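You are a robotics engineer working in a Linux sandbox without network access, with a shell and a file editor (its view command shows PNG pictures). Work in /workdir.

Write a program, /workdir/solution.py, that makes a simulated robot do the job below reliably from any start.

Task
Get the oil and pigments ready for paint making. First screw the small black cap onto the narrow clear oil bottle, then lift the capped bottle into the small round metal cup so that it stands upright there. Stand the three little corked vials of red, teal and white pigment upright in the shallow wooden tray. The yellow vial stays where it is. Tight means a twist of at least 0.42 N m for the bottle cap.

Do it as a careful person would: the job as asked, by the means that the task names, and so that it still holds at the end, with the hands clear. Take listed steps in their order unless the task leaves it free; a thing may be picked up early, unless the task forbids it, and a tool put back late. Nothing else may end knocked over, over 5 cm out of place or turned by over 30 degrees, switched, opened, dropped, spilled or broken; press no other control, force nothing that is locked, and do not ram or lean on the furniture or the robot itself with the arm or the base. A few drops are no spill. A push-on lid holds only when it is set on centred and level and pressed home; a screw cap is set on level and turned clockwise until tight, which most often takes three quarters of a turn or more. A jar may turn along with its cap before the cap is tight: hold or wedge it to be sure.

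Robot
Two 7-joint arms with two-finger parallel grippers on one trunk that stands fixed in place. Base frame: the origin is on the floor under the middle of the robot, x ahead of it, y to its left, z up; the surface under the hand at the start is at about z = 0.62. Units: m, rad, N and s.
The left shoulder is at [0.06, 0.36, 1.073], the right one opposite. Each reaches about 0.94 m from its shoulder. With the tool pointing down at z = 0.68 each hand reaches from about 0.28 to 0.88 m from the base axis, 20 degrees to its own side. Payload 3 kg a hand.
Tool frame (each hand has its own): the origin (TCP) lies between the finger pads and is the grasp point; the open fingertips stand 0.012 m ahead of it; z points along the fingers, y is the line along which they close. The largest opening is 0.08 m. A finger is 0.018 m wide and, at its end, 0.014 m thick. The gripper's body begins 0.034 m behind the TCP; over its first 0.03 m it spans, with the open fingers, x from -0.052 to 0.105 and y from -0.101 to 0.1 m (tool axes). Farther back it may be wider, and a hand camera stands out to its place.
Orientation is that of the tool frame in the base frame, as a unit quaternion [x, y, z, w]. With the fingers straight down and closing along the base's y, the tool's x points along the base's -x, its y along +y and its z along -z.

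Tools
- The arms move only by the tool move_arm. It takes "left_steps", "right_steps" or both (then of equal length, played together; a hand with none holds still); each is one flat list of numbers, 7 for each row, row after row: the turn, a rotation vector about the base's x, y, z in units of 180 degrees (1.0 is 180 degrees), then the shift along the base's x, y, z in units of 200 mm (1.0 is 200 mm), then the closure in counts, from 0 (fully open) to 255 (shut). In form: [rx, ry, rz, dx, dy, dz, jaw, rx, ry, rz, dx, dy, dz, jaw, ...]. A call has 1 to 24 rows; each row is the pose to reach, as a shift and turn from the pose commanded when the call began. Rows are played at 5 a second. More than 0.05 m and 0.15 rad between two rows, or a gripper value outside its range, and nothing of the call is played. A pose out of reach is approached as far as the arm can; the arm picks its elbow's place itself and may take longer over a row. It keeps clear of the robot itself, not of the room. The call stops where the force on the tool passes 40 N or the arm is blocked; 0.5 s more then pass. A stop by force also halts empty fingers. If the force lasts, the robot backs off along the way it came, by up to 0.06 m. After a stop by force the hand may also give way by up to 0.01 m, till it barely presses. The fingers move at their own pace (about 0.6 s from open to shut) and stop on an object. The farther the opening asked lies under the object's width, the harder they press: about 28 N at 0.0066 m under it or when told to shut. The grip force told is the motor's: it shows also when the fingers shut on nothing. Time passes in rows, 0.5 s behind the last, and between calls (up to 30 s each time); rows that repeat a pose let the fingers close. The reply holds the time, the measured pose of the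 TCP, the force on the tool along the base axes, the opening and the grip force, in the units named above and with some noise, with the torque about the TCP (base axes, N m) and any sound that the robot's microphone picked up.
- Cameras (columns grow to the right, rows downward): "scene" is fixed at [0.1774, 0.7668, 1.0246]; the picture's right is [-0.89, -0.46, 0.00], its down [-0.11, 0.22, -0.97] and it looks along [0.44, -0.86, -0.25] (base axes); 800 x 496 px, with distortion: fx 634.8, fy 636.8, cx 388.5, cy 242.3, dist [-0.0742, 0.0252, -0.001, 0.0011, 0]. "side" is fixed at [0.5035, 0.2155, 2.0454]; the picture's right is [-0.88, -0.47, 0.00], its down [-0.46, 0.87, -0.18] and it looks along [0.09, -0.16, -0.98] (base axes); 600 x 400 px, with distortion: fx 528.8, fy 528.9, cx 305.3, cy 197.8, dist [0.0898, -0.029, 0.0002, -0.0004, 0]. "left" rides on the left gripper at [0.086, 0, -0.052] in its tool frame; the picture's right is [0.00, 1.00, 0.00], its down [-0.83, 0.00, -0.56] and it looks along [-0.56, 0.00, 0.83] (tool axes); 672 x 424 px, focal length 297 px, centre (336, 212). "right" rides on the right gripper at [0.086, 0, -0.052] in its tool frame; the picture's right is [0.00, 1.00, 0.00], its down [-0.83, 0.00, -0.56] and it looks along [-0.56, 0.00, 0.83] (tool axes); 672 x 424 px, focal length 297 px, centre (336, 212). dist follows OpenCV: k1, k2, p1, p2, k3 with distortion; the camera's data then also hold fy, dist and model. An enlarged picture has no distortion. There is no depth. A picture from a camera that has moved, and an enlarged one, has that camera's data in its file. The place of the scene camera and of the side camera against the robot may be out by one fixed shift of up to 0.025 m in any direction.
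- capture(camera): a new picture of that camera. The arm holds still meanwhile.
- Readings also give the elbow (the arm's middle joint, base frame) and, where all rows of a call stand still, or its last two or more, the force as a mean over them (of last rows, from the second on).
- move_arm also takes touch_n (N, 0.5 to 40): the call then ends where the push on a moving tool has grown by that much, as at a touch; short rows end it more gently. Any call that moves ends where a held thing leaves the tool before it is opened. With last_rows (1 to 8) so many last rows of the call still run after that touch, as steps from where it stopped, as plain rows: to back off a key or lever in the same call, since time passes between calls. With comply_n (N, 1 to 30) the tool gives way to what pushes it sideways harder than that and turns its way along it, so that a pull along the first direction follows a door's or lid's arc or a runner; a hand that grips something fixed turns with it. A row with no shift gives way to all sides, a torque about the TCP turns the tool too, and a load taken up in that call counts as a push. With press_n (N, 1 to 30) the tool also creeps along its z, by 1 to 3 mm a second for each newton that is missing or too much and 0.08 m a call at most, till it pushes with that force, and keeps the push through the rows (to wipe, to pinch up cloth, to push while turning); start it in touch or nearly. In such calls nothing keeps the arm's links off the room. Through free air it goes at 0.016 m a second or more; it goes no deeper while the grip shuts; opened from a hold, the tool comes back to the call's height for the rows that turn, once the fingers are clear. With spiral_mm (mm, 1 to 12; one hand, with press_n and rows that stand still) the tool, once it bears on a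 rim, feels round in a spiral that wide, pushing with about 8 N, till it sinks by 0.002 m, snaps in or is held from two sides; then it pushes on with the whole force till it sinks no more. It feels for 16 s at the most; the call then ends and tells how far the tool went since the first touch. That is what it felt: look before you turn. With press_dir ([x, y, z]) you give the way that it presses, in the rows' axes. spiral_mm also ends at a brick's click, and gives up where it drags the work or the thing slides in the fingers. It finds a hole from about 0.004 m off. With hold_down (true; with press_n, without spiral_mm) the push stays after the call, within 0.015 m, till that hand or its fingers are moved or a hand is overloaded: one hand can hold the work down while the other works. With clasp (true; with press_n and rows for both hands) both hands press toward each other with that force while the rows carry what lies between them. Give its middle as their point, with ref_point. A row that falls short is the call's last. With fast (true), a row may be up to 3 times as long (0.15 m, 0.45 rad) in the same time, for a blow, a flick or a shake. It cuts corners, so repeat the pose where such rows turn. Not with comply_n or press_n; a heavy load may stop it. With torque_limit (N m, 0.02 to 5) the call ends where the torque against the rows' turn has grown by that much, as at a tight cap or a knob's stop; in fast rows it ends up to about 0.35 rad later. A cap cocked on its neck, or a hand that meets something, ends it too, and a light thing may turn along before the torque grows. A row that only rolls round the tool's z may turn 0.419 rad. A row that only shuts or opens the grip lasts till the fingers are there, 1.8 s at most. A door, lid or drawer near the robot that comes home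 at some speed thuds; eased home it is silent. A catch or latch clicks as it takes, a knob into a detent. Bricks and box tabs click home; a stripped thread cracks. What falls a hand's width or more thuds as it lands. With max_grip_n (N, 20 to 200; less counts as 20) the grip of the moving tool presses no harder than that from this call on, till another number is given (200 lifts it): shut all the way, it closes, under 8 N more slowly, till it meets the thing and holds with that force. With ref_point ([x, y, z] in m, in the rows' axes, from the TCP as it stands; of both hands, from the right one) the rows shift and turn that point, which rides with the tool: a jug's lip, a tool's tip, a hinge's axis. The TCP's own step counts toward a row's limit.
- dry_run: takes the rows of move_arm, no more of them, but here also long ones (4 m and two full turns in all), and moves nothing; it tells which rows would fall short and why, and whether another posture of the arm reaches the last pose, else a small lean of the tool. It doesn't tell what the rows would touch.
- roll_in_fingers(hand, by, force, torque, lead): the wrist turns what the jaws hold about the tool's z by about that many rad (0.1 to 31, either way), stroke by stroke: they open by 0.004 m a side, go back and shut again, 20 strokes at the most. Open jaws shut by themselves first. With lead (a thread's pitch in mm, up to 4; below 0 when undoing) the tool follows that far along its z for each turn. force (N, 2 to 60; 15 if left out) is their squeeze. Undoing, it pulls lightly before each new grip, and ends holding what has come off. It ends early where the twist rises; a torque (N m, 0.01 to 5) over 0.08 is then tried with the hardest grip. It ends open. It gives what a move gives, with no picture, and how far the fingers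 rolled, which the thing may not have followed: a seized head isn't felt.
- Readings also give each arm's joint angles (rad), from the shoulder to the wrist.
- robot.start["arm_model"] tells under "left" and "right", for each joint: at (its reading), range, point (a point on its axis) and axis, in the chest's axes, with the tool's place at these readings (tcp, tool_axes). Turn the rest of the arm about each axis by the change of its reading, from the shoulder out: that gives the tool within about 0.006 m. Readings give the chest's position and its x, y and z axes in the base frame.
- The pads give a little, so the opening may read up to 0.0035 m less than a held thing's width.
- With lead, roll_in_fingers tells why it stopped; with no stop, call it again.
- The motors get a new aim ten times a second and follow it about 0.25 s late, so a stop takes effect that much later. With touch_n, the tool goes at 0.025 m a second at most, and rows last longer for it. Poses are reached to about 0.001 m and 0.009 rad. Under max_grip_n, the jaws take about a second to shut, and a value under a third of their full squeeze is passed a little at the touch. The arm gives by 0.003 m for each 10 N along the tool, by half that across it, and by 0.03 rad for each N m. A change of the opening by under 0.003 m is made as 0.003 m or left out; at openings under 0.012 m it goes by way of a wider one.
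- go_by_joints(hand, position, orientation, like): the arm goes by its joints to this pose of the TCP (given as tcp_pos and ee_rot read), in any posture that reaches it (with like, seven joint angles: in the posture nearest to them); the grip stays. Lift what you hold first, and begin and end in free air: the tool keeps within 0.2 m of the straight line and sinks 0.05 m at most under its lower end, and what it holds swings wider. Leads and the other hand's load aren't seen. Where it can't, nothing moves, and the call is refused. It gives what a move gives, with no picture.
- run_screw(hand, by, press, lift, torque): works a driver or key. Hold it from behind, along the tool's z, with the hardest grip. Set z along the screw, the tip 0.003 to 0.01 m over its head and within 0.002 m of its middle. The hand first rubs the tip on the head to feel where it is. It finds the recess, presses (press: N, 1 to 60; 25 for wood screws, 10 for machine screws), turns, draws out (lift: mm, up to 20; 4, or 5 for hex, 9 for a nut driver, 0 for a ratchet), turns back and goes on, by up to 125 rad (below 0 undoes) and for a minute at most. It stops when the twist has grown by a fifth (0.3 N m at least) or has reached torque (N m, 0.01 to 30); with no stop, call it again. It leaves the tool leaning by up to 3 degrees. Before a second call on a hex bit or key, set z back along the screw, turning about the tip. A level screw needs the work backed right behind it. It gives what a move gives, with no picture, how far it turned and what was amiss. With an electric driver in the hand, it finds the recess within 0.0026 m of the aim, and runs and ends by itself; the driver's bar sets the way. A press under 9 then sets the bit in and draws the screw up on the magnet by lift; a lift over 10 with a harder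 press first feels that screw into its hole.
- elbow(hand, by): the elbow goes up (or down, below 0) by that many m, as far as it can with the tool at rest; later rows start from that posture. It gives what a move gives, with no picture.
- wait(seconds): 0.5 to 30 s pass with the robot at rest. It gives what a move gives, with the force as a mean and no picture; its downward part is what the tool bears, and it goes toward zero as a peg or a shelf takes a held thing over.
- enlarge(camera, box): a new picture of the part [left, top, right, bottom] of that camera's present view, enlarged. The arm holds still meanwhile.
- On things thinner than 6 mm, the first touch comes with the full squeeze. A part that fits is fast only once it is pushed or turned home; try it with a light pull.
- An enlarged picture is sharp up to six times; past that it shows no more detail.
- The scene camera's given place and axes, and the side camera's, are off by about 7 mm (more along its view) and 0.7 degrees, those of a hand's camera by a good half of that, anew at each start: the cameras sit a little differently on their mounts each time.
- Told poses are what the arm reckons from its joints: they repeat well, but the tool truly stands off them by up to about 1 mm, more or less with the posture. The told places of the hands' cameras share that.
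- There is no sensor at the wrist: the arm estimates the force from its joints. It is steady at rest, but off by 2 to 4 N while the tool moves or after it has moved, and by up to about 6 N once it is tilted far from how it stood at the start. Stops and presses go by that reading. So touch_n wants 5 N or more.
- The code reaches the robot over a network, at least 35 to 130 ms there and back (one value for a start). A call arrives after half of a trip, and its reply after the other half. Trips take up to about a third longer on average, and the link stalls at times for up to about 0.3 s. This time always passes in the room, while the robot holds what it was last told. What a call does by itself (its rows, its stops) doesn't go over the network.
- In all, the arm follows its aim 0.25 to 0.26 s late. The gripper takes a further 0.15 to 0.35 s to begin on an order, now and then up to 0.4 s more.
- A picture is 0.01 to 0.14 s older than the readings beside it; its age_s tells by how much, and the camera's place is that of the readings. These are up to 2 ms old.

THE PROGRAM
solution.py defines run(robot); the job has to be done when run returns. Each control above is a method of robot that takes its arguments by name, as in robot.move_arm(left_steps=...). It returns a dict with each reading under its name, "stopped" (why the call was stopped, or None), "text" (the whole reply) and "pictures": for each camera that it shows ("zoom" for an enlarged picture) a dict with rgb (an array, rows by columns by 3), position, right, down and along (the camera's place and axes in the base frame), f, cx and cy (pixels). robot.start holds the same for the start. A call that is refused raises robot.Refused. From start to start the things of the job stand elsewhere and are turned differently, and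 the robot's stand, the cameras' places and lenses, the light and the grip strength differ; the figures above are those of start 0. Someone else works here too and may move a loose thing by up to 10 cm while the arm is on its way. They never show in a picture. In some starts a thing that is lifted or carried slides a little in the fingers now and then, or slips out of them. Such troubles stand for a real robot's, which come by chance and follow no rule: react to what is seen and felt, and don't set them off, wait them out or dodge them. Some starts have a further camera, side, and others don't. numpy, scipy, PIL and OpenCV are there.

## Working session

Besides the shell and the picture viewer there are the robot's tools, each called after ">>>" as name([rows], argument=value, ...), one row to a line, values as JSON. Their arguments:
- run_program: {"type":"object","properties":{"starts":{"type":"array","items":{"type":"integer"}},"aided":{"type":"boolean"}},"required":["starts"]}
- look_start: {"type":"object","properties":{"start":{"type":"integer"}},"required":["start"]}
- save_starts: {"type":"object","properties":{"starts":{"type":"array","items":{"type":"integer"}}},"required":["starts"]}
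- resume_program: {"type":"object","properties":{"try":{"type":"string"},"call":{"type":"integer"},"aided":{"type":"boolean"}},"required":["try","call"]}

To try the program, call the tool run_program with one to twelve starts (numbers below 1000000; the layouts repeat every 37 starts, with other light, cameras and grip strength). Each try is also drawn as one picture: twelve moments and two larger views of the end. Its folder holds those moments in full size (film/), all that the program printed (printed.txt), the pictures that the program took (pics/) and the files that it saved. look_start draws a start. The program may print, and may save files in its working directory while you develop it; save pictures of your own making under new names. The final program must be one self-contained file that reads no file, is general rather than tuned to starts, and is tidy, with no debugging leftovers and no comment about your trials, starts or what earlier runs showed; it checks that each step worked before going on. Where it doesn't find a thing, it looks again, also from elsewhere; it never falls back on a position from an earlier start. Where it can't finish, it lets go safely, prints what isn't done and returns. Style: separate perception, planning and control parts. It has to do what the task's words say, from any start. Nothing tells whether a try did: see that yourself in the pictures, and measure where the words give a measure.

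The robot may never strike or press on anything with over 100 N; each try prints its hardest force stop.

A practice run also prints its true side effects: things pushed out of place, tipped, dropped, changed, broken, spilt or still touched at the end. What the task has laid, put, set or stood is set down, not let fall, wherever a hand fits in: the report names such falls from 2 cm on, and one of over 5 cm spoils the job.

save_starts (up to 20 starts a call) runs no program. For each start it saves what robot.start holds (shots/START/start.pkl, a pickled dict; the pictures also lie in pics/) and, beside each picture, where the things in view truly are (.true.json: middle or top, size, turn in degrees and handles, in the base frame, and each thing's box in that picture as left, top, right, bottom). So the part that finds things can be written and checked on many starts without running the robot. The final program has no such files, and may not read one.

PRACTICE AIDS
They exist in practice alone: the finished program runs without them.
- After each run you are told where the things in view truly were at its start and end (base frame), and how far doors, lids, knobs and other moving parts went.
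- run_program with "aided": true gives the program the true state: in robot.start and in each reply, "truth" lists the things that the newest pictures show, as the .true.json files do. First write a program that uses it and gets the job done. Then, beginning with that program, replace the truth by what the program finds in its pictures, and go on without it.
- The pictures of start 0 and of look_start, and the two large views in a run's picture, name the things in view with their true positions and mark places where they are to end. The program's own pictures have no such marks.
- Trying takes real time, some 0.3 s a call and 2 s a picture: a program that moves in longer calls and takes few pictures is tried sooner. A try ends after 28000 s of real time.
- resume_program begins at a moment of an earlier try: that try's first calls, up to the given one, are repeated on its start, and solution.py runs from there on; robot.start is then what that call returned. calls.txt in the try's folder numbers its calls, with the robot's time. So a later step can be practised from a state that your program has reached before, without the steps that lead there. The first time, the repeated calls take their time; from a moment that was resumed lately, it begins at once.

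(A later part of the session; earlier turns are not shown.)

```bash
cd /workdir; ls; ls runs 2>/dev/null | tail -20; wc -l parts/*
```

```text
build.py
dev
mont.py
old
parts
pics
runs
shots
solution.py
start0
tools_lay.py
tools_lay2.py
029_start117
029_start118
029_start119
029_start120
029_start121
029_start122
029_start123
029_start124
030_start10
030_start113
030_start17
030_start18
030_start19
030_start2
031_start18
031_start19
031_start22
031_start23
031_start3
031_start34
   173 parts/0_common.py
   576 parts/1_perception.py
   757 parts/2_planning.py
   592 parts/3_control.py
  2098 total
```

```bash
cd /workdir; cat dev/calls.py; cat dev/rp.py; cat dev/vw.py; cat dev/sum.py
```

```text
import pickle,sys,glob,numpy as np
np.set_printoptions(precision=4,suppress=True,linewidth=220)
L=pickle.load(open(glob.glob(f'/workdir/runs/{sys.argv[1]}/log.pkl')[0],'rb')); t0=0
a,b=int(sys.argv[2]),int(sys.argv[3])
for k,(n,kw,o) in enumerate(L['calls'],1):
    if a<=k<=b:
        h='left' if 'left_steps' in kw else 'right' if 'right_steps' in kw else kw.get('hand') or kw.get('camera') or h
        if n=='capture': print(k,'capture',h); continue
        r=np.array(kw.get(h+'_steps',[0]*7)).reshape(-1,7)
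        print(k,'%.1fs'%(o['t']-t0),n[:4],h[0],len(r),'d',(r[-1,3:6]*200).round(1),'j%d'%r[-1,6],{x:y for x,y in kw.items() if not x.endswith('steps') and x not in('hand','position','like','orientation')} or '','p',o[h+'_tcp_pos'],'F',o[h+'_force'],'T',o[h+'_ft_torque'],'op',o[h+'_opening'],*(['other Tz',o[('left' if h=='right' else 'right')+'_ft_torque'][2]] if len(sys.argv)>4 else []),(o['stopped'] or '')[:75])
    t0=o.get('t',t0)
import sys; sys.path[:0]=['/workdir','/workdir/dev']
import pickle,glob,time,numpy as np
from sol import *
np.set_printoptions(precision=3,suppress=True,linewidth=200)
def load(run): return pickle.load(open(glob.glob(f'/workdir/runs/{run}/log.pkl')[0],'rb'))
def mk(n,st): return Thing(n,CAPPED_BOTTLE if st[2] else SHAPES[n],st[0].copy(),st[1].copy())
def view(L,k):
    v=L['views'][k]; pic=dict(v['pic']); pic['rgb']=cv2.imdecode(pic['rgb'],1); l=v['load']
    if l: l=mk(l[0],(l[1],l[2],v['known'][l[0]][2]))
    return View(v['hand'],pic,v['pose'],v['opening'],v['other'],l)
def eyes(run,L=None):
    import os
    f=glob.glob(f'/workdir/runs/{run}')[0]+'/eyes.pkl'
    if os.path.exists(f):
        e=Eyes(); e.woods,e.mounts,e.bench=pickle.load(open(f,'rb')); return e
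    L=L or load(run); e=Eyes(); e.survey([view(L,k) for k in range(10)]); pickle.dump((e.woods,e.mounts,e.bench),open(f,'wb')); return e
def state(e,L,k,key='known'):
    v=L['views'][k]; e.things.clear(); e.things.update({n:mk(n,s) for n,s in v[key].items()}); e.lost=set(v['lost']); e.errors=dict.fromkeys(e.things,0.002)
    e.shapes={n:(e.things[n].shape if n in e.things else s) for n,s in SHAPES.items() if n!='cap' or not('bottle' in e.things and e.things['bottle'].shape is CAPPED_BOTTLE)}
def reading(L,c):
    while 'left_tcp_pos' not in L['calls'][c-1][2]: c-=1
    return L['calls'][c-1][2]
TN={'cap':'bottle cap','bottle':'linseed oil bottle','cup':'medium cup','tray':'vial tray'}
def true_of(L,k,thing):
    c=[t for t in L['views'][k]['truth'] or [] if t['name']==TN.get(thing.name,'pigment vial')]
    mid=thing.middle-(0.002*thing.axis if thing.shape is CAPPED_BOTTLE else 0)
    c=sorted(c,key=lambda t:norm(np.array(t['centre'])-mid))
    return (np.array(c[0]['centre'])-mid,c[0]['tilt']) if c else (None,None)
def runs(p): return [r.split('/')[-2] for r in sorted(glob.glob(f'/workdir/runs/{p}/log.pkl'))]
import pickle,sys,glob,cv2,numpy as np
from PIL import Image,ImageDraw
# vw.py cols width run:view[:crop] ...
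cols,w=int(sys.argv[1]),int(sys.argv[2]); ims=[]; C={}
for a in sys.argv[3:]:
    r,k,*c=a.split(':')
    if r not in C: C[r]=pickle.load(open(glob.glob(f'/workdir/runs/{r}/log.pkl')[0],'rb'))
    v=C[r]['views'][int(k)]; im=Image.fromarray(cv2.imdecode(v['pic']['rgb'],1))
    if c: im=im.crop(tuple(map(int,c[0].split(','))) if ',' in c[0] else (186,140,486,424))
    im=im.resize((w,int(im.height*w/im.width)),Image.LANCZOS); ImageDraw.Draw(im).text((3,3),f"{r} v{k} c{v['call']} {v['hand']}",fill=(255,255,0)); ims.append(im)
h=max(i.height for i in ims); W=Image.new('RGB',(w*cols,h*((len(ims)+cols-1)//cols)))
for k,i in enumerate(ims): W.paste(i,((k%cols)*w,(k//cols)*h))
W.save('/workdir/pics/m.png')
import sys,glob,re
for r in sorted(glob.glob(f'/workdir/runs/{sys.argv[1]}*/trace.txt'),key=lambda r:int(re.search(r'start(\d+)',r)[1])):
    L=open(r).read().splitlines(); print('==',r.split('/')[-2],L[-1] if L else '')
    for l in L:
        m=re.search(r'height (\S+)',l); s=re.search(r'slid \w+ \[([^\]]*)\]',l)
        if re.search('Trouble|Not done|lost|found|moved|SAB|MOV',l) or m and abs(float(m[1]))>3 or s and max(abs(float(x)) for x in s[1].split())>4: print('  ',l[:150])
```

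```bash
cd /workdir; cat parts/0_common.py parts/3_control.py
```

```text
"""Cap the oil bottle, stand it in the metal cup, and stand three pigment vials in the tray.

The file has four parts: what the things look like and measure, perception (hand cameras),
planning (kinematics, clearances, grips and routes) and control (moves, checks and the job).
"""
import heapq
from collections import Counter
from dataclasses import dataclass, field, replace
from functools import partial
from itertools import combinations, islice, product

import cv2
import numpy as np
from scipy.spatial.transform import Rotation

# ======================================================================================
# The things and the bench
# ======================================================================================

HANDS = ("left", "right")
OTHER = {"left": "right", "right": "left"}
SIDE = {"left": 1.0, "right": -1.0}
UP = np.array([0.0, 0.0, 1.0])
BENCH_Z = 0.62

VIALS = ("red", "teal", "white")
TRAY_HALF = np.array([0.0825, 0.0675])
TRAY_HEIGHT, TRAY_WALL, TRAY_FLOOR = 0.03, 0.008, 0.005
CUP_FLOOR = 0.008
NECK_TOP, RING_HEIGHT, BODY_HEIGHT = 0.168, 0.1512, 0.07
SEATED, PITCH = 0.009, 0.004
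FAN_FOOT, FAN_HEAD, FAN_HEAD_HEIGHT, FAN_HEAD_AHEAD = 0.1, 0.14, 0.265, 0.025


@dataclass(frozen=True, eq=False)
class Shape:
    """A round thing as a stack of (radius, bottom, top), where the fingers take it, and how low it is carried.

    A bottle is carried so high that, should it slip, it stands free of the fingers and is not dragged over.
    """
    stack: tuple
    grip_height: float = 0.0
    grip_width: float = 0.0
    carry_height: float = 0.016

    @property
    def radius(self):
        return self.stack[0][0]

    @property
    def height(self):
        return self.stack[-1][2]


VIAL = Shape(((0.012, 0.0, 0.045), (0.0093, 0.045, 0.057)), 0.035, 0.024)
CAP = Shape(((0.017, 0.0, 0.016),), 0.014, 0.034)
CUP = Shape(((0.04, 0.0, 0.06),))
OPEN_BOTTLE = Shape(((0.032, 0.0, 0.115), (0.026, 0.115, 0.135), (0.017, 0.135, NECK_TOP)), 0.161, 0.028, 0.03)
CAPPED_BOTTLE = Shape(OPEN_BOTTLE.stack[:2] + ((0.017, 0.135, 0.172),), 0.164, 0.034, 0.03)
TRAY = Shape(((float(np.hypot(*TRAY_HALF)), 0.0, TRAY_HEIGHT),))
SHAPES = dict(tray=TRAY, cup=CUP, bottle=OPEN_BOTTLE, red=VIAL, teal=VIAL, yellow=VIAL, white=VIAL, cap=CAP)


@dataclass
class Thing:
    """A loose thing: pos is the middle of its foot, the third column of rot is its axis."""
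    name: str
    shape: Shape
    pos: np.ndarray
    rot: np.ndarray = field(default_factory=lambda: np.eye(3))

    @property
    def axis(self):
        return self.rot[:, 2]

    @property
    def upright(self):
        return self.axis[2] > 0.9

    @property
    def lying(self):
        return abs(self.axis[2]) < 0.7

    @property
    def middle(self):
        return self.pos + self.axis * self.shape.height / 2

    @property
    def grip_point(self):
        return self.pos + self.axis * min(self.shape.grip_height, np.inf if self.upright else BODY_HEIGHT)

    @property
    def grip_width(self):
        return self.shape.grip_width if self.upright else 2 * self.shape.radius

    def sole(self, up=UP):
        """The point under the thing's middle that is level with its lowest point."""
        return self.middle - up * (abs(self.axis @ up) * self.shape.height / 2 + norm(np.cross(self.axis, up)) * self.shape.radius)

    def turned(self, rotation):
        return replace(self, pos=self.middle + rotation @ (self.pos - self.middle), rot=rotation @ self.rot)

    def local(self, points):
        return (points - self.pos) @ self.rot

    def seen_from(self, pos, rot):
        """The thing in the frame of a tool at that pose."""
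        return replace(self, pos=(self.pos - pos) @ rot, rot=rot.T @ self.rot)

    def carried_to(self, pos, rot):
        """The thing, given in the tool's frame, with the tool at that pose."""
        return replace(self, pos=pos + rot @ self.pos, rot=rot @ self.rot)


@dataclass
class Bench:
    """The bench top's corners, the fan's foot, and the footprints of whatever else stands on it."""
    low: np.ndarray
    high: np.ndarray
    fan: np.ndarray = None
    clutter: tuple = ()

    def holds(self, points, margin):
        return ((points[..., :2] >= self.low + margin) & (points[..., :2] <= self.high - margin)).all(-1)


class Trouble(Exception):
    """A step did not go as planned; the job looks again and starts that step anew."""


class Impasse(Trouble):
    """A step can't be begun as things are."""


def norm(v):
    return np.linalg.norm(v, axis=-1)


def unit(v):
    return v / np.maximum(norm(v), 1e-12)[..., None]


def ramp(value, low, high):
    return np.clip((value - low) / (high - low), 0, 1)


def turn(vector):
    """Rotation matrices from rotation vectors of any batch shape."""
    vector = np.asarray(vector, float)
    return Rotation.from_rotvec(vector.reshape(-1, 3)).as_matrix().reshape(vector.shape + (3,))


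def turn_between(start, end):
    """Rotation vectors, in base axes, that take the orientations start to end."""
    delta = end @ np.swapaxes(start, -1, -2)
    return Rotation.from_matrix(delta.reshape(-1, 3, 3)).as_rotvec().reshape(delta.shape[:-1])


def yawed(angle):
    return turn(np.multiply.outer(angle, UP))


def aligning(axis, target=UP):
    """The smallest rotation that lays axis along target."""
    return turn(unit(np.cross(axis, target)) * np.arccos(np.clip(axis @ target, -1, 1)))


def tool_rotation(heading, tilt):
    """Fingers down and closing across heading, then swung toward heading by tilt.

    The camera is on the low side of the hand for a positive tilt, on the high side for a negative one.
    """
    return yawed(heading) @ turn(np.multiply.outer(tilt, [0.0, -1.0, 0.0])) @ np.diag([-1.0, 1.0, -1.0])
# ======================================================================================
# Control: moves
# ======================================================================================

class Hands:
    """The robot's two arms: their readings, and moves given as poses in the base frame."""

    def __init__(self, robot):
        self.robot, self.readings = robot, robot.start
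        self.arms = {hand: Arm(robot.start, hand) for hand in HANDS}
        self.jaw = dict.fromkeys(HANDS, WIDEST)
        self.aim = {hand: self.pose(hand) for hand in HANDS}

    def read(self, hand, what):
        return np.array(self.readings[f"{hand}_{what}"], float)

    def pose(self, hand):
        return self.read(hand, "tcp_pos"), Rotation.from_quat(self.read(hand, "ee_rot")).as_matrix()

    def joints(self, hand):
        return self.read(hand, "joint angles")

    def opening(self, hand):
        return float(self.read(hand, "opening"))

    def balls(self, hand):
        return self.arms[hand].balls(self.joints(hand), self.opening(hand))

    def play(self, hand, turns, shifts, **options):
        """One call of move_arm. Returns why it stopped, or None."""
        counts = np.clip(255 * (1 - self.jaw[hand] / WIDEST), 0, 255)
        rows = np.c_[np.divide(turns, np.pi), np.divide(shifts, 0.2), np.full(len(turns), counts)]
        self.readings = self.robot.move_arm(**{f"{hand}_steps": rows.ravel().tolist()}, **options)
        pos, rot = self.aim[hand]
        off_course = self.readings["stopped"] or "press_n" in options or "out of reach" in self.readings["text"]
        self.aim[hand] = self.pose(hand) if off_course else (pos + shifts[-1], turn(turns[-1]) @ rot)
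        return self.readings["stopped"]

    def stay(self, hand, rows, **options):
        return self.play(hand, np.zeros((rows, 3)), np.zeros((rows, 3)), **options)

    def follow(self, hand, positions, rotations, step=0.025, **options):
        """Go through the poses in rows of at most step. Returns why the move stopped, or None."""
        pos, rot = self.aim[hand]
        positions, rotations = np.vstack([pos, positions]), np.concatenate([rot[None], rotations])
        turns = turn_between(rotations[:-1], rotations[1:])
        rows = np.maximum(norm(np.diff(positions, axis=0)) / step, norm(turns) / min(0.14, 5 * step + 0.02)) + 1e-6
        marks = np.r_[0, np.cumsum(rows)]
        at = np.interp(np.linspace(0, marks[-1], int(np.ceil(marks[-1])) + 1)[1:], marks, np.arange(len(marks)))
        leg = np.minimum(at.astype(int), len(rows) - 1)
        share = (at - leg)[:, None]
        path = positions[leg] + share * (positions[leg + 1] - positions[leg])
        facing = turn(share * turns[leg]) @ rotations[leg]
        for first in range(0, len(path), 24):
            part = slice(first, first + 24)
            pos, rot = self.aim[hand]
            if norm(path[first] - pos) > 0.05 or norm(turn_between(rot, facing[first])) > 0.15:
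                return "the way is out of reach"
            stopped = self.play(hand, turn_between(rot, facing[part]), path[part] - pos, **options)
            if stopped:
                return stopped
        return None

    def move(self, hand, pos, rot=None, step=0.025, **options):
        return self.follow(hand, pos[None], (self.aim[hand][1] if rot is None else rot)[None], step, **options)

    def settle(self, hand, pos, rot, tolerance):
        """Close the last small gap to a pose in free air, aiming past it by what the arm lags."""
        for _ in range(2):
            (at, facing), (aim_pos, aim_rot) = self.pose(hand), self.aim[hand]
            if norm((pos - at)[:2]) < tolerance and norm(pos - at) < 2 * tolerance and norm(turn_between(facing, rot)) < 0.012:
                return
            if norm(pos - aim_pos) < tolerance / 2:
                expect_free(self.move(hand, aim_pos + 0.7 * (pos - at), rot, 0.01))
            else:
                expect_free(self.move(hand, pos, rot, 0.01))
        if norm(pos - self.pose(hand)[0]) > 0.004:
            raise Trouble(f"the {hand} hand does not reach its place")

    def set_opening(self, hand, width):
        self.jaw[hand] = width
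        self.stay(hand, 1)

    def go(self, hand, postures):
        """Go by the joints through the postures, in stretches short enough to keep to the planned line."""
        for posture in postures:
            start = self.joints(hand)
            for joints in np.linspace(start, posture, 2 + int(np.abs(posture - start)[:6].max() / 1.2))[1:]:
                expect_free(self.go_stretch(hand, joints))

    def go_stretch(self, hand, joints):
        """Where the robot refuses a move by the joints, the tool feels its way along the same line in rows."""
        pos, rot = self.arms[hand].pose(joints)
        try:
            self.readings = self.robot.go_by_joints(hand=hand, position=pos.tolist(), like=joints.tolist(),
                                                    orientation=Rotation.from_matrix(rot).as_quat().tolist())
        except self.robot.Refused:
            return self.follow(hand, *self.arms[hand].pose(np.linspace(self.joints(hand), joints, 13)[1:]), touch_n=15)
        self.aim[hand] = self.pose(hand) if self.readings["stopped"] else (pos, rot)
        return self.readings["stopped"]

    def twist(self, hand):
        """The torque about the vertical between that hand and the other, as both of them feel it."""
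        return (self.read(hand, "ft_torque")[2] - self.read(OTHER[hand], "ft_torque")[2]) / 2


def expect_free(stopped):
    if stopped:
        raise Trouble(f"a move was stopped: {stopped}")


# ======================================================================================
# Control: skills
# ======================================================================================

class Worker:
    """Looks, picks, carries and screws, checking each step."""
    SURVEY = ((0.55, 0.08, 1.03, 45, -15), (0.52, 0.18, 0.93, -15, 0), (0.55, 0.12, 1.05, -70, -15))
    NEARBY = 0.15
    TIGHT = 0.42

    def __init__(self, robot):
        self.robot, self.hands, self.eyes = robot, Hands(robot), Eyes()
        self.loads = dict.fromkeys(HANDS)
        self.ways_out = {hand: [] for hand in HANDS}
        self.tried, self.missing = [], set()
        self.latest, self.screwed = HANDS[0], False

    @property
    def things(self):
        return self.eyes.things

    def carried(self):
        return {load.held.name for load in self.loads.values() if load}

    def load_now(self, hand):
        return self.loads[hand].held.carried_to(*self.hands.pose(hand))

    def unload(self, hand):
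        """From now on the hand carries nothing, and what it carried has to be sought."""
        self.eyes.dropped(self.load_now(hand))
        self.loads[hand] = None

    # ---- looking

    def view(self, hand, picture=None):
        hands, other = self.hands, OTHER[hand]
        picture = picture or self.robot.capture(camera=hand)["pictures"][hand]
        other_arm = np.vstack([hands.balls(other), screen_balls([self.load_now(other)] if self.loads[other] else [])])
        return self.eyes.tune(View(hand, picture, hands.pose(hand), hands.opening(hand), other_arm,
                                   self.loads[hand] and self.load_now(hand)))

    def survey(self):
        """Picture the bench from high up with both hands, and find everything on it."""
        views = [self.view(hand, self.robot.start["pictures"].get(hand)) for hand in HANDS]
        rests = {hand: arm.pose(arm.rest) for hand, arm in self.hands.arms.items()}
        self.hands.move(HANDS[1], *rests[HANDS[1]], step=0.045)
        for hand in HANDS:
            for pos, rot in [viewpoint(hand, *place) for place in self.SURVEY] + [rests[hand]]:
                self.hands.move(hand, pos, rot, 0.045)
                views.append(self.view(hand))
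        self.eyes.survey(views)

    def look(self, hand, name, insist=False):
        """Look afresh with that hand's camera, and with the other's if the named thing doesn't show or one is lost.

        Returns whether anything has been moved.
        """
        views, seen, skip, before = [], {None}, self.carried() | self.missing, dict(self.things)
        for camera in (hand, OTHER[hand]):
            views.append(self.view(camera))
            seen |= self.eyes.update(views[-1], skip) | self.eyes.search(views, skip, self.NEARBY)
            if self.loads[camera]:
                self.loads[camera].held = self.eyes.measure_load(views[-1]).seen_from(*self.hands.pose(camera))
            if name in seen and self.eyes.lost <= skip:
                break
        if insist and name not in seen:
            self.eyes.lost.add(name)
            self.eyes.search(views, skip, self.NEARBY)
        if name in self.eyes.lost:
            raise Trouble(f"the {name} is not to be seen where it was")
        return any(norm(self.things[name].middle - thing.middle) > 0.015 for name, thing in before.items())

    def overview(self):
        """Look over the bench from more and more places, until each thing has shown or the places are used up."""
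        self.rest_both()
        views, unseen = [], set(self.eyes.shapes)
        for hand, *pose in [(hand,) for hand in HANDS] + plan_viewpoints():
            if pose:
                self.rest(OTHER[hand])
< truncated lines 364-458 >
...e_hold(grasp, (RISE[-1], np.zeros(3)))
        self.loads[grasp.hand] = replace(grasp.load, width=self.hands.opening(grasp.hand))
        self.ways_out[grasp.hand].clear()

    def check_grip(self, hand, stopped=None):
        """Feel that the fingers still hold the load, and by the same part."""
        hands, load = self.hands, self.loads[hand]
        if "left the tool" in str(hands.readings["stopped"]):
            hands.stay(hand, 3)
        if hands.opening(hand) < load.width / 2:
            self.unload(hand)
            raise Trouble(f"the {load.held.name} slipped out of the fingers")
        if load.held.shape is VIAL and hands.opening(hand) < load.width - 0.004:
            load.held, load.width = load.hanging(*hands.pose(hand)), hands.opening(hand)
            self.look(hand, None)
            raise Trouble(f"the {load.held.name} has slid and hangs by its cork")
        expect_free(stopped)

    def carry(self, hand, planner, target=None):
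        """Carry the load to above its place, following the target with the camera. Returns the place."""
        hands = self.hands
        for _ in range(4):
            here = Grasp(hand, *hands.aim[hand], hands.joints(hand)[None], 0.0, self.loads[hand])
            plan = planner(self.space(hand), [here])
            if not plan:
                raise Trouble(f"no free way for the {here.load.held.name}")
            route, foot = lowered(self.space(hand), *plan), plan[1].foot
            anchor = target and self.things[target].local(foot)
            guard = {"touch_n": 7} if route.pos[0, 2] < here.pos[2] - 0.002 else {}
            self.check_grip(hand, hands.move(hand, route.pos[0], route.rot[0], 0.005 if guard else 0.015, **guard))
            far = int(np.sum(norm((route.pos - route.pos[-1])[:, :2]) > 0.12))
            parts = [slice(far), slice(far, None)] if target and far > 4 else [slice(None)]
            sole = here.load.sole
            for part in parts:
                if norm(here.load.sole - sole) > 0.007:
                    raise Trouble(f"the {here.load.held.name} has slid in the fingers")
                for stretch in stretches(self.space(hand), here.load, route.pos[part], route.rot[part]):
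                    self.check_grip(hand, hands.follow(hand, *stretch, 0.02))
                changed = self.look(hand, target)
                if target:
                    foot = self.things[target].pos + self.things[target].rot @ anchor
                if changed or norm(foot - route.foot) > 0.008:
                    break
            else:
                return foot
        raise Trouble("things keep moving")

    def line_up(self, hand, foot):
        """Bring the load level and exactly over the place. Returns the tool's pose with the load set down."""
        load, (pos, rot) = self.loads[hand], self.hands.aim[hand]
        rot = aligning(rot @ load.up) @ rot
        down = foot - rot @ load.sole
        self.hands.settle(hand, np.r_[down[:2], pos[2]], rot, 0.0006 if load.held.shape is CAP else 0.001)
        self.check_grip(hand)
        return down, rot

    def lower(self, hand, down, rot, beyond):
        """Lower the load until it bears. Returns how far above the pose down that was."""
        hands = self.hands
        self.ways_out[hand].append(np.r_[down[:2], max(hands.pose(hand)[0][2], down[2] + HOVER)])
        stopped = hands.pose(hand)[0][2] > down[2] + 0.012 and hands.move(hand, down + 0.01 * UP, rot, 0.005, touch_n=7)
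        self.check_grip(hand)
        if not stopped:
            stopped = hands.move(hand, down - beyond * UP, rot, 0.0015, touch_n=5)
            self.check_grip(hand)
        return hands.pose(hand)[0][2] - down[2] if stopped else -np.inf

    def set_down(self, hand, foot):
        name = self.loads[hand].held.name
        if not abs(self.lower(hand, *self.line_up(hand, foot), 0.02)) < 0.02:
            raise Trouble(f"the {name} did not come to rest where it should")
        self.eyes.note(self.eyes.rested(self.load_now(hand)), 0.003)
        self.let_go(hand)
        self.look(hand, name, insist=True)

    def transfer(self, grasp, planner, target=None):
        self.rest(OTHER[grasp.hand])
        self.pick(grasp)
        if target:
            self.look(grasp.hand, target)
        self.set_down(grasp.hand, self.carry(grasp.hand, planner, target))

    def shift(self, grasp, route, heights=BENCH_HEIGHTS):
        """Move a thing to another spot of the bench."""
        self.transfer(grasp, partial(plan_route, goal=Goal(route.foot[None], np.zeros(1), heights)))

    def stand_up(self, *things):
        """Do the next step toward standing one of the fallen things up."""
        for thing in things:
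            plan = plan_righting(self.spaces(), thing)
            if plan:
                return self.shift(*plan)
        raise Impasse(f"no way to stand the {things[0].name} up")

    def deliver(self, things, target, goal_of):
        """Take one of the things to the target, or first to a spot from which that can be done."""
        goal = goal_of()
        plan = plan_delivery(self.spaces(), things, goal)
        if not plan:
            raise Impasse(f"no way to bring the {' or the '.join(thing.name for thing in things)} to the {target}")
        if norm(goal.feet - plan[1].foot).min() > 1e-6:
            return self.shift(*plan)
        known = self.things[target].pos

        def planner(space, grasps):
            unmoved = norm(self.things[target].pos - known) < 0.008
            return unmoved and plan_route(space, grasps, goal) or plan_route(space, grasps, goal_of())

        return self.transfer(plan[0], planner, target)

    def put_aside(self, hand):
        self.back_out(hand)
        thing = self.load_now(hand)
        spots = free_spots(self.eyes.bench, self.space(hand).things, thing, thing.pos, 120)[::3]
        self.set_down(hand, self.carry(hand, partial(plan_route, goal=bench_goal(spots, thing.pos, BENCH_HEIGHTS + (0.2,)))))

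    def put_straight_down(self, hand):
        pos, rot = self.hands.aim[hand]
        self.lower(hand, pos + (BENCH_Z - self.load_now(hand).sole()[2]) * UP, rot, 0.015)
        self.unload(hand)

    def free_hands(self):
        """Set down whatever is carried, on a free spot or else where it is, and let go with both hands."""
        for hand in (self.latest, OTHER[self.latest]):
            for put_down in (self.put_aside, self.put_aside, self.put_straight_down):
                if self.loads[hand]:
                    self.attempt(put_down, hand)
            self.attempt(self.let_go, hand)
            self.attempt(self.rest, hand)

    def attempt(self, action, *arguments):
        """Do something that may go wrong. Returns what went wrong, or None."""
        try:
            action(*arguments)
        except (Trouble, self.robot.Refused) as trouble:
            print("Trouble:", trouble)
            return trouble
        return None

    # ---- the cap

    def hold_bottle(self, hold):
        back = -HOLD_STANDOFF * unit(hold.rot[:, 2] * (1, 1, 0))
        self.take_hold(hold, (back + HOLD_RISE * UP, back, np.zeros(3)))
        self.eyes.note(self.things["bottle"], 0.004)

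    def seat_cap(self, hand):
        """Set the carried cap on the neck so that it sinks to the start of the thread."""
        hands = self.hands
        foot = self.carry(hand, lambda space, grasps: plan_cap_route(space, grasps, self.things["bottle"]), "bottle")
        down, rot = self.line_up(hand, foot)
        height = self.lower(hand, down - SEATED * UP, rot, 0.006)
        if height > SEATED / 2:
            hands.stay(hand, 10, press_n=8, spiral_mm=6)
            self.check_grip(hand)
            height = hands.pose(hand)[0][2] - down[2] + SEATED
        if not abs(height) < SEATED / 2:
            raise Trouble("the cap does not sit on the neck")

    def regrip_cap(self, hand, pos, rot):
        """Close the opened fingers on the cap again, from that pose."""
        expect_free(self.hands.move(hand, pos, rot))
        self.close_on(hand, "cap", CAP.grip_width)

    def turn_cap(self, hand, start, limit):
        """Turn the gripped cap clockwise by one stroke, or until it takes the twist limit. Returns whether it does."""
        hands, slack = self.hands, self.hands.twist(hand)
        stiff = hands.play(hand, np.outer(np.linspace(0, -STROKE, 15)[1:], UP), np.zeros((14, 3)),
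                           press_n=4 if self.screwed else 6, torque_limit=0.3)
        for _ in range(12 if stiff else 0):
            if hands.twist(hand) - slack > limit:
                return True
            if turn_between(hands.pose(hand)[1], start)[2] > STROKE + 0.15:
                break
            hands.play(hand, [-0.06 * UP], [np.zeros(3)])
        return False

    def screw_cap(self, hand):
        """Turn the seated cap, stroke by stroke, until it takes well over the twist asked for."""
        hands, load, cap, rot = self.hands, self.loads[hand], self.load_now(hand), self.hands.pose(hand)[1]
        pos, start = cap.grip_point, aligning(-rot[:, 2]) @ rot
        self.unload(hand)
        if norm(pos - hands.pose(hand)[0]) > 0.0015 or norm(turn_between(rot, start)) > 0.03:
            hands.set_opening(hand, CAP.grip_width + RELEASE_PLAY)
            self.regrip_cap(hand, pos, start)
        for _ in range(10):
            if self.turn_cap(hand, start, self.TIGHT + 0.22 if self.screwed else 0.25) and not self.screwed:
                self.loads[hand] = replace(load, held=cap.seen_from(pos, start))
                hands.move(hand, pos, start)
                raise Trouble("the cap sits cocked on the neck")
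            turned, loaded = turn_between(hands.pose(hand)[1], start)[2], hands.twist(hand)
            self.screwed = self.screwed or turned > STROKE / 2
            hands.set_opening(hand, CAP.grip_width + RELEASE_PLAY)
            if loaded - hands.twist(hand) > self.TIGHT + 0.1:
                return self.eyes.capped()
            pos = pos - PITCH * turned / (2 * np.pi) * UP
            self.regrip_cap(hand, pos, start)
        self.screwed = False
        raise Trouble("the cap does not get tight")


# ======================================================================================
# Control: the job
# ======================================================================================

class Job:
    """The task's steps in their order. Each is begun anew, from what is seen, until it is done."""
    PATIENCE, TROUBLE_COST, IMPASSE_COST = 42, 3, 14

    def __init__(self, worker):
        self.worker, self.things = worker, worker.things
        self.bottle_placed = self.checked = False

    def cap_bottle(self):
        worker = self.worker
        bottle, cap = worker.find("bottle", "cap")
        fallen = [thing for thing in (bottle, cap) if not thing.upright]
        if fallen:
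            return worker.stand_up(*fallen)
        worker.screwed = worker.screwed and cap.pos[2] > BENCH_Z + BODY_HEIGHT
        capping = plan_capping(worker.spaces(), bottle, cap)
        move = (not capping or capping.cost > 5 and not self.bottle_placed) and plan_work_spot(worker.spaces(), bottle, cap)
        if move:
            worker.shift(*move, OPEN_BOTTLE_HEIGHTS)
        elif not capping:
            raise Impasse("no way to hold the bottle and reach it with the cap")
        self.bottle_placed = True
        if not move:
            holder, turner = capping.hold.hand, capping.grasp.hand
            worker.rest(turner)
            worker.hold_bottle(capping.hold)
            worker.pick(capping.grasp)
            if not worker.screwed:
                worker.seat_cap(turner)
            worker.screw_cap(turner)
            worker.let_go(turner)
            worker.rest(turner)
            worker.let_go(holder)
        return None

    def bottle_into_cup(self):
        worker = self.worker
        bottle, _ = worker.find("bottle", "cup")
        if self.in_cup():
            return
        if bottle.upright:
            worker.deliver([bottle], "cup", lambda: cup_goal(worker.spaces(), self.things["cup"]))
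        else:
            worker.stand_up(bottle)

    def vial_into_tray(self):
        worker = self.worker
        waiting = [name for name in VIALS if not self.in_tray(name)]
        _, *vials = worker.find("tray", *([name for name in waiting if name not in worker.missing] or waiting))
        vials = [vial for vial in vials if vial.upright and not self.in_tray(vial.name)]
        if vials:
            worker.deliver(vials, "tray", lambda: tray_goal(worker.spaces(), self.things["tray"], vials))

    def stand_vial_up(self):
        self.worker.stand_up(*self.worker.find(*self.fallen_vials()))

    def check(self):
        self.worker.overview()
        self.worker.rest_both()
        self.checked = True

    def stands(self, name):
        return name not in self.worker.eyes.lost and self.things[name].upright

    def fallen_vials(self):
        return [name for name in VIALS if name not in self.worker.eyes.lost and not self.things[name].upright]

    def in_cup(self):
        return self.stands("bottle") and "cup" in self.things and norm((self.things["bottle"].pos - self.things["cup"].pos)[:2]) < 0.02

    def in_tray(self, name):
        return (self.stands(name) and "tray" in self.things
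                and (np.abs(self.things["tray"].local(self.things[name].pos)[:2]) < TRAY_HALF - TRAY_WALL).all())

    def open_steps(self):
        """What is not done yet, in the order of the job, each with the step that does it if there is one."""
        capped, waiting = "cap" not in self.worker.eyes.shapes, [name for name in VIALS if not self.in_tray(name)]
        steps = [(capped, "the cap is not tight on the bottle", self.cap_bottle),
                 (self.in_cup(), "the bottle does not stand in the cup", capped and self.bottle_into_cup),
                 (not self.fallen_vials(), "a vial lies on its side", self.stand_vial_up),
                 (not waiting, f"vials that do not stand in the tray: {', '.join(waiting)}", self.vial_into_tray),
                 (self.checked, "the hands are not back and the work is not checked", self.check)]
        return {text: step for done, text, step in steps if not done}

    def do(self):
        worker, spent = self.worker, Counter()
        while steps := [(text, step) for text, step in self.open_steps().items() if step and spent[text] < self.PATIENCE]:
            text, step = steps[0]
            self.checked = False
            trouble = worker.attempt(step)
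            spent[text] += self.IMPASSE_COST if isinstance(trouble, Impasse) else self.TROUBLE_COST if trouble else 1
            if trouble:
                worker.free_hands()
            if trouble and spent[text] < self.PATIENCE:
                worker.attempt(worker.overview)


def run(robot):
    job = Job(Worker(robot))
    if not job.worker.attempt(job.worker.survey):
        job.do()
    for text in job.open_steps():
        print("Not done:", text)
```

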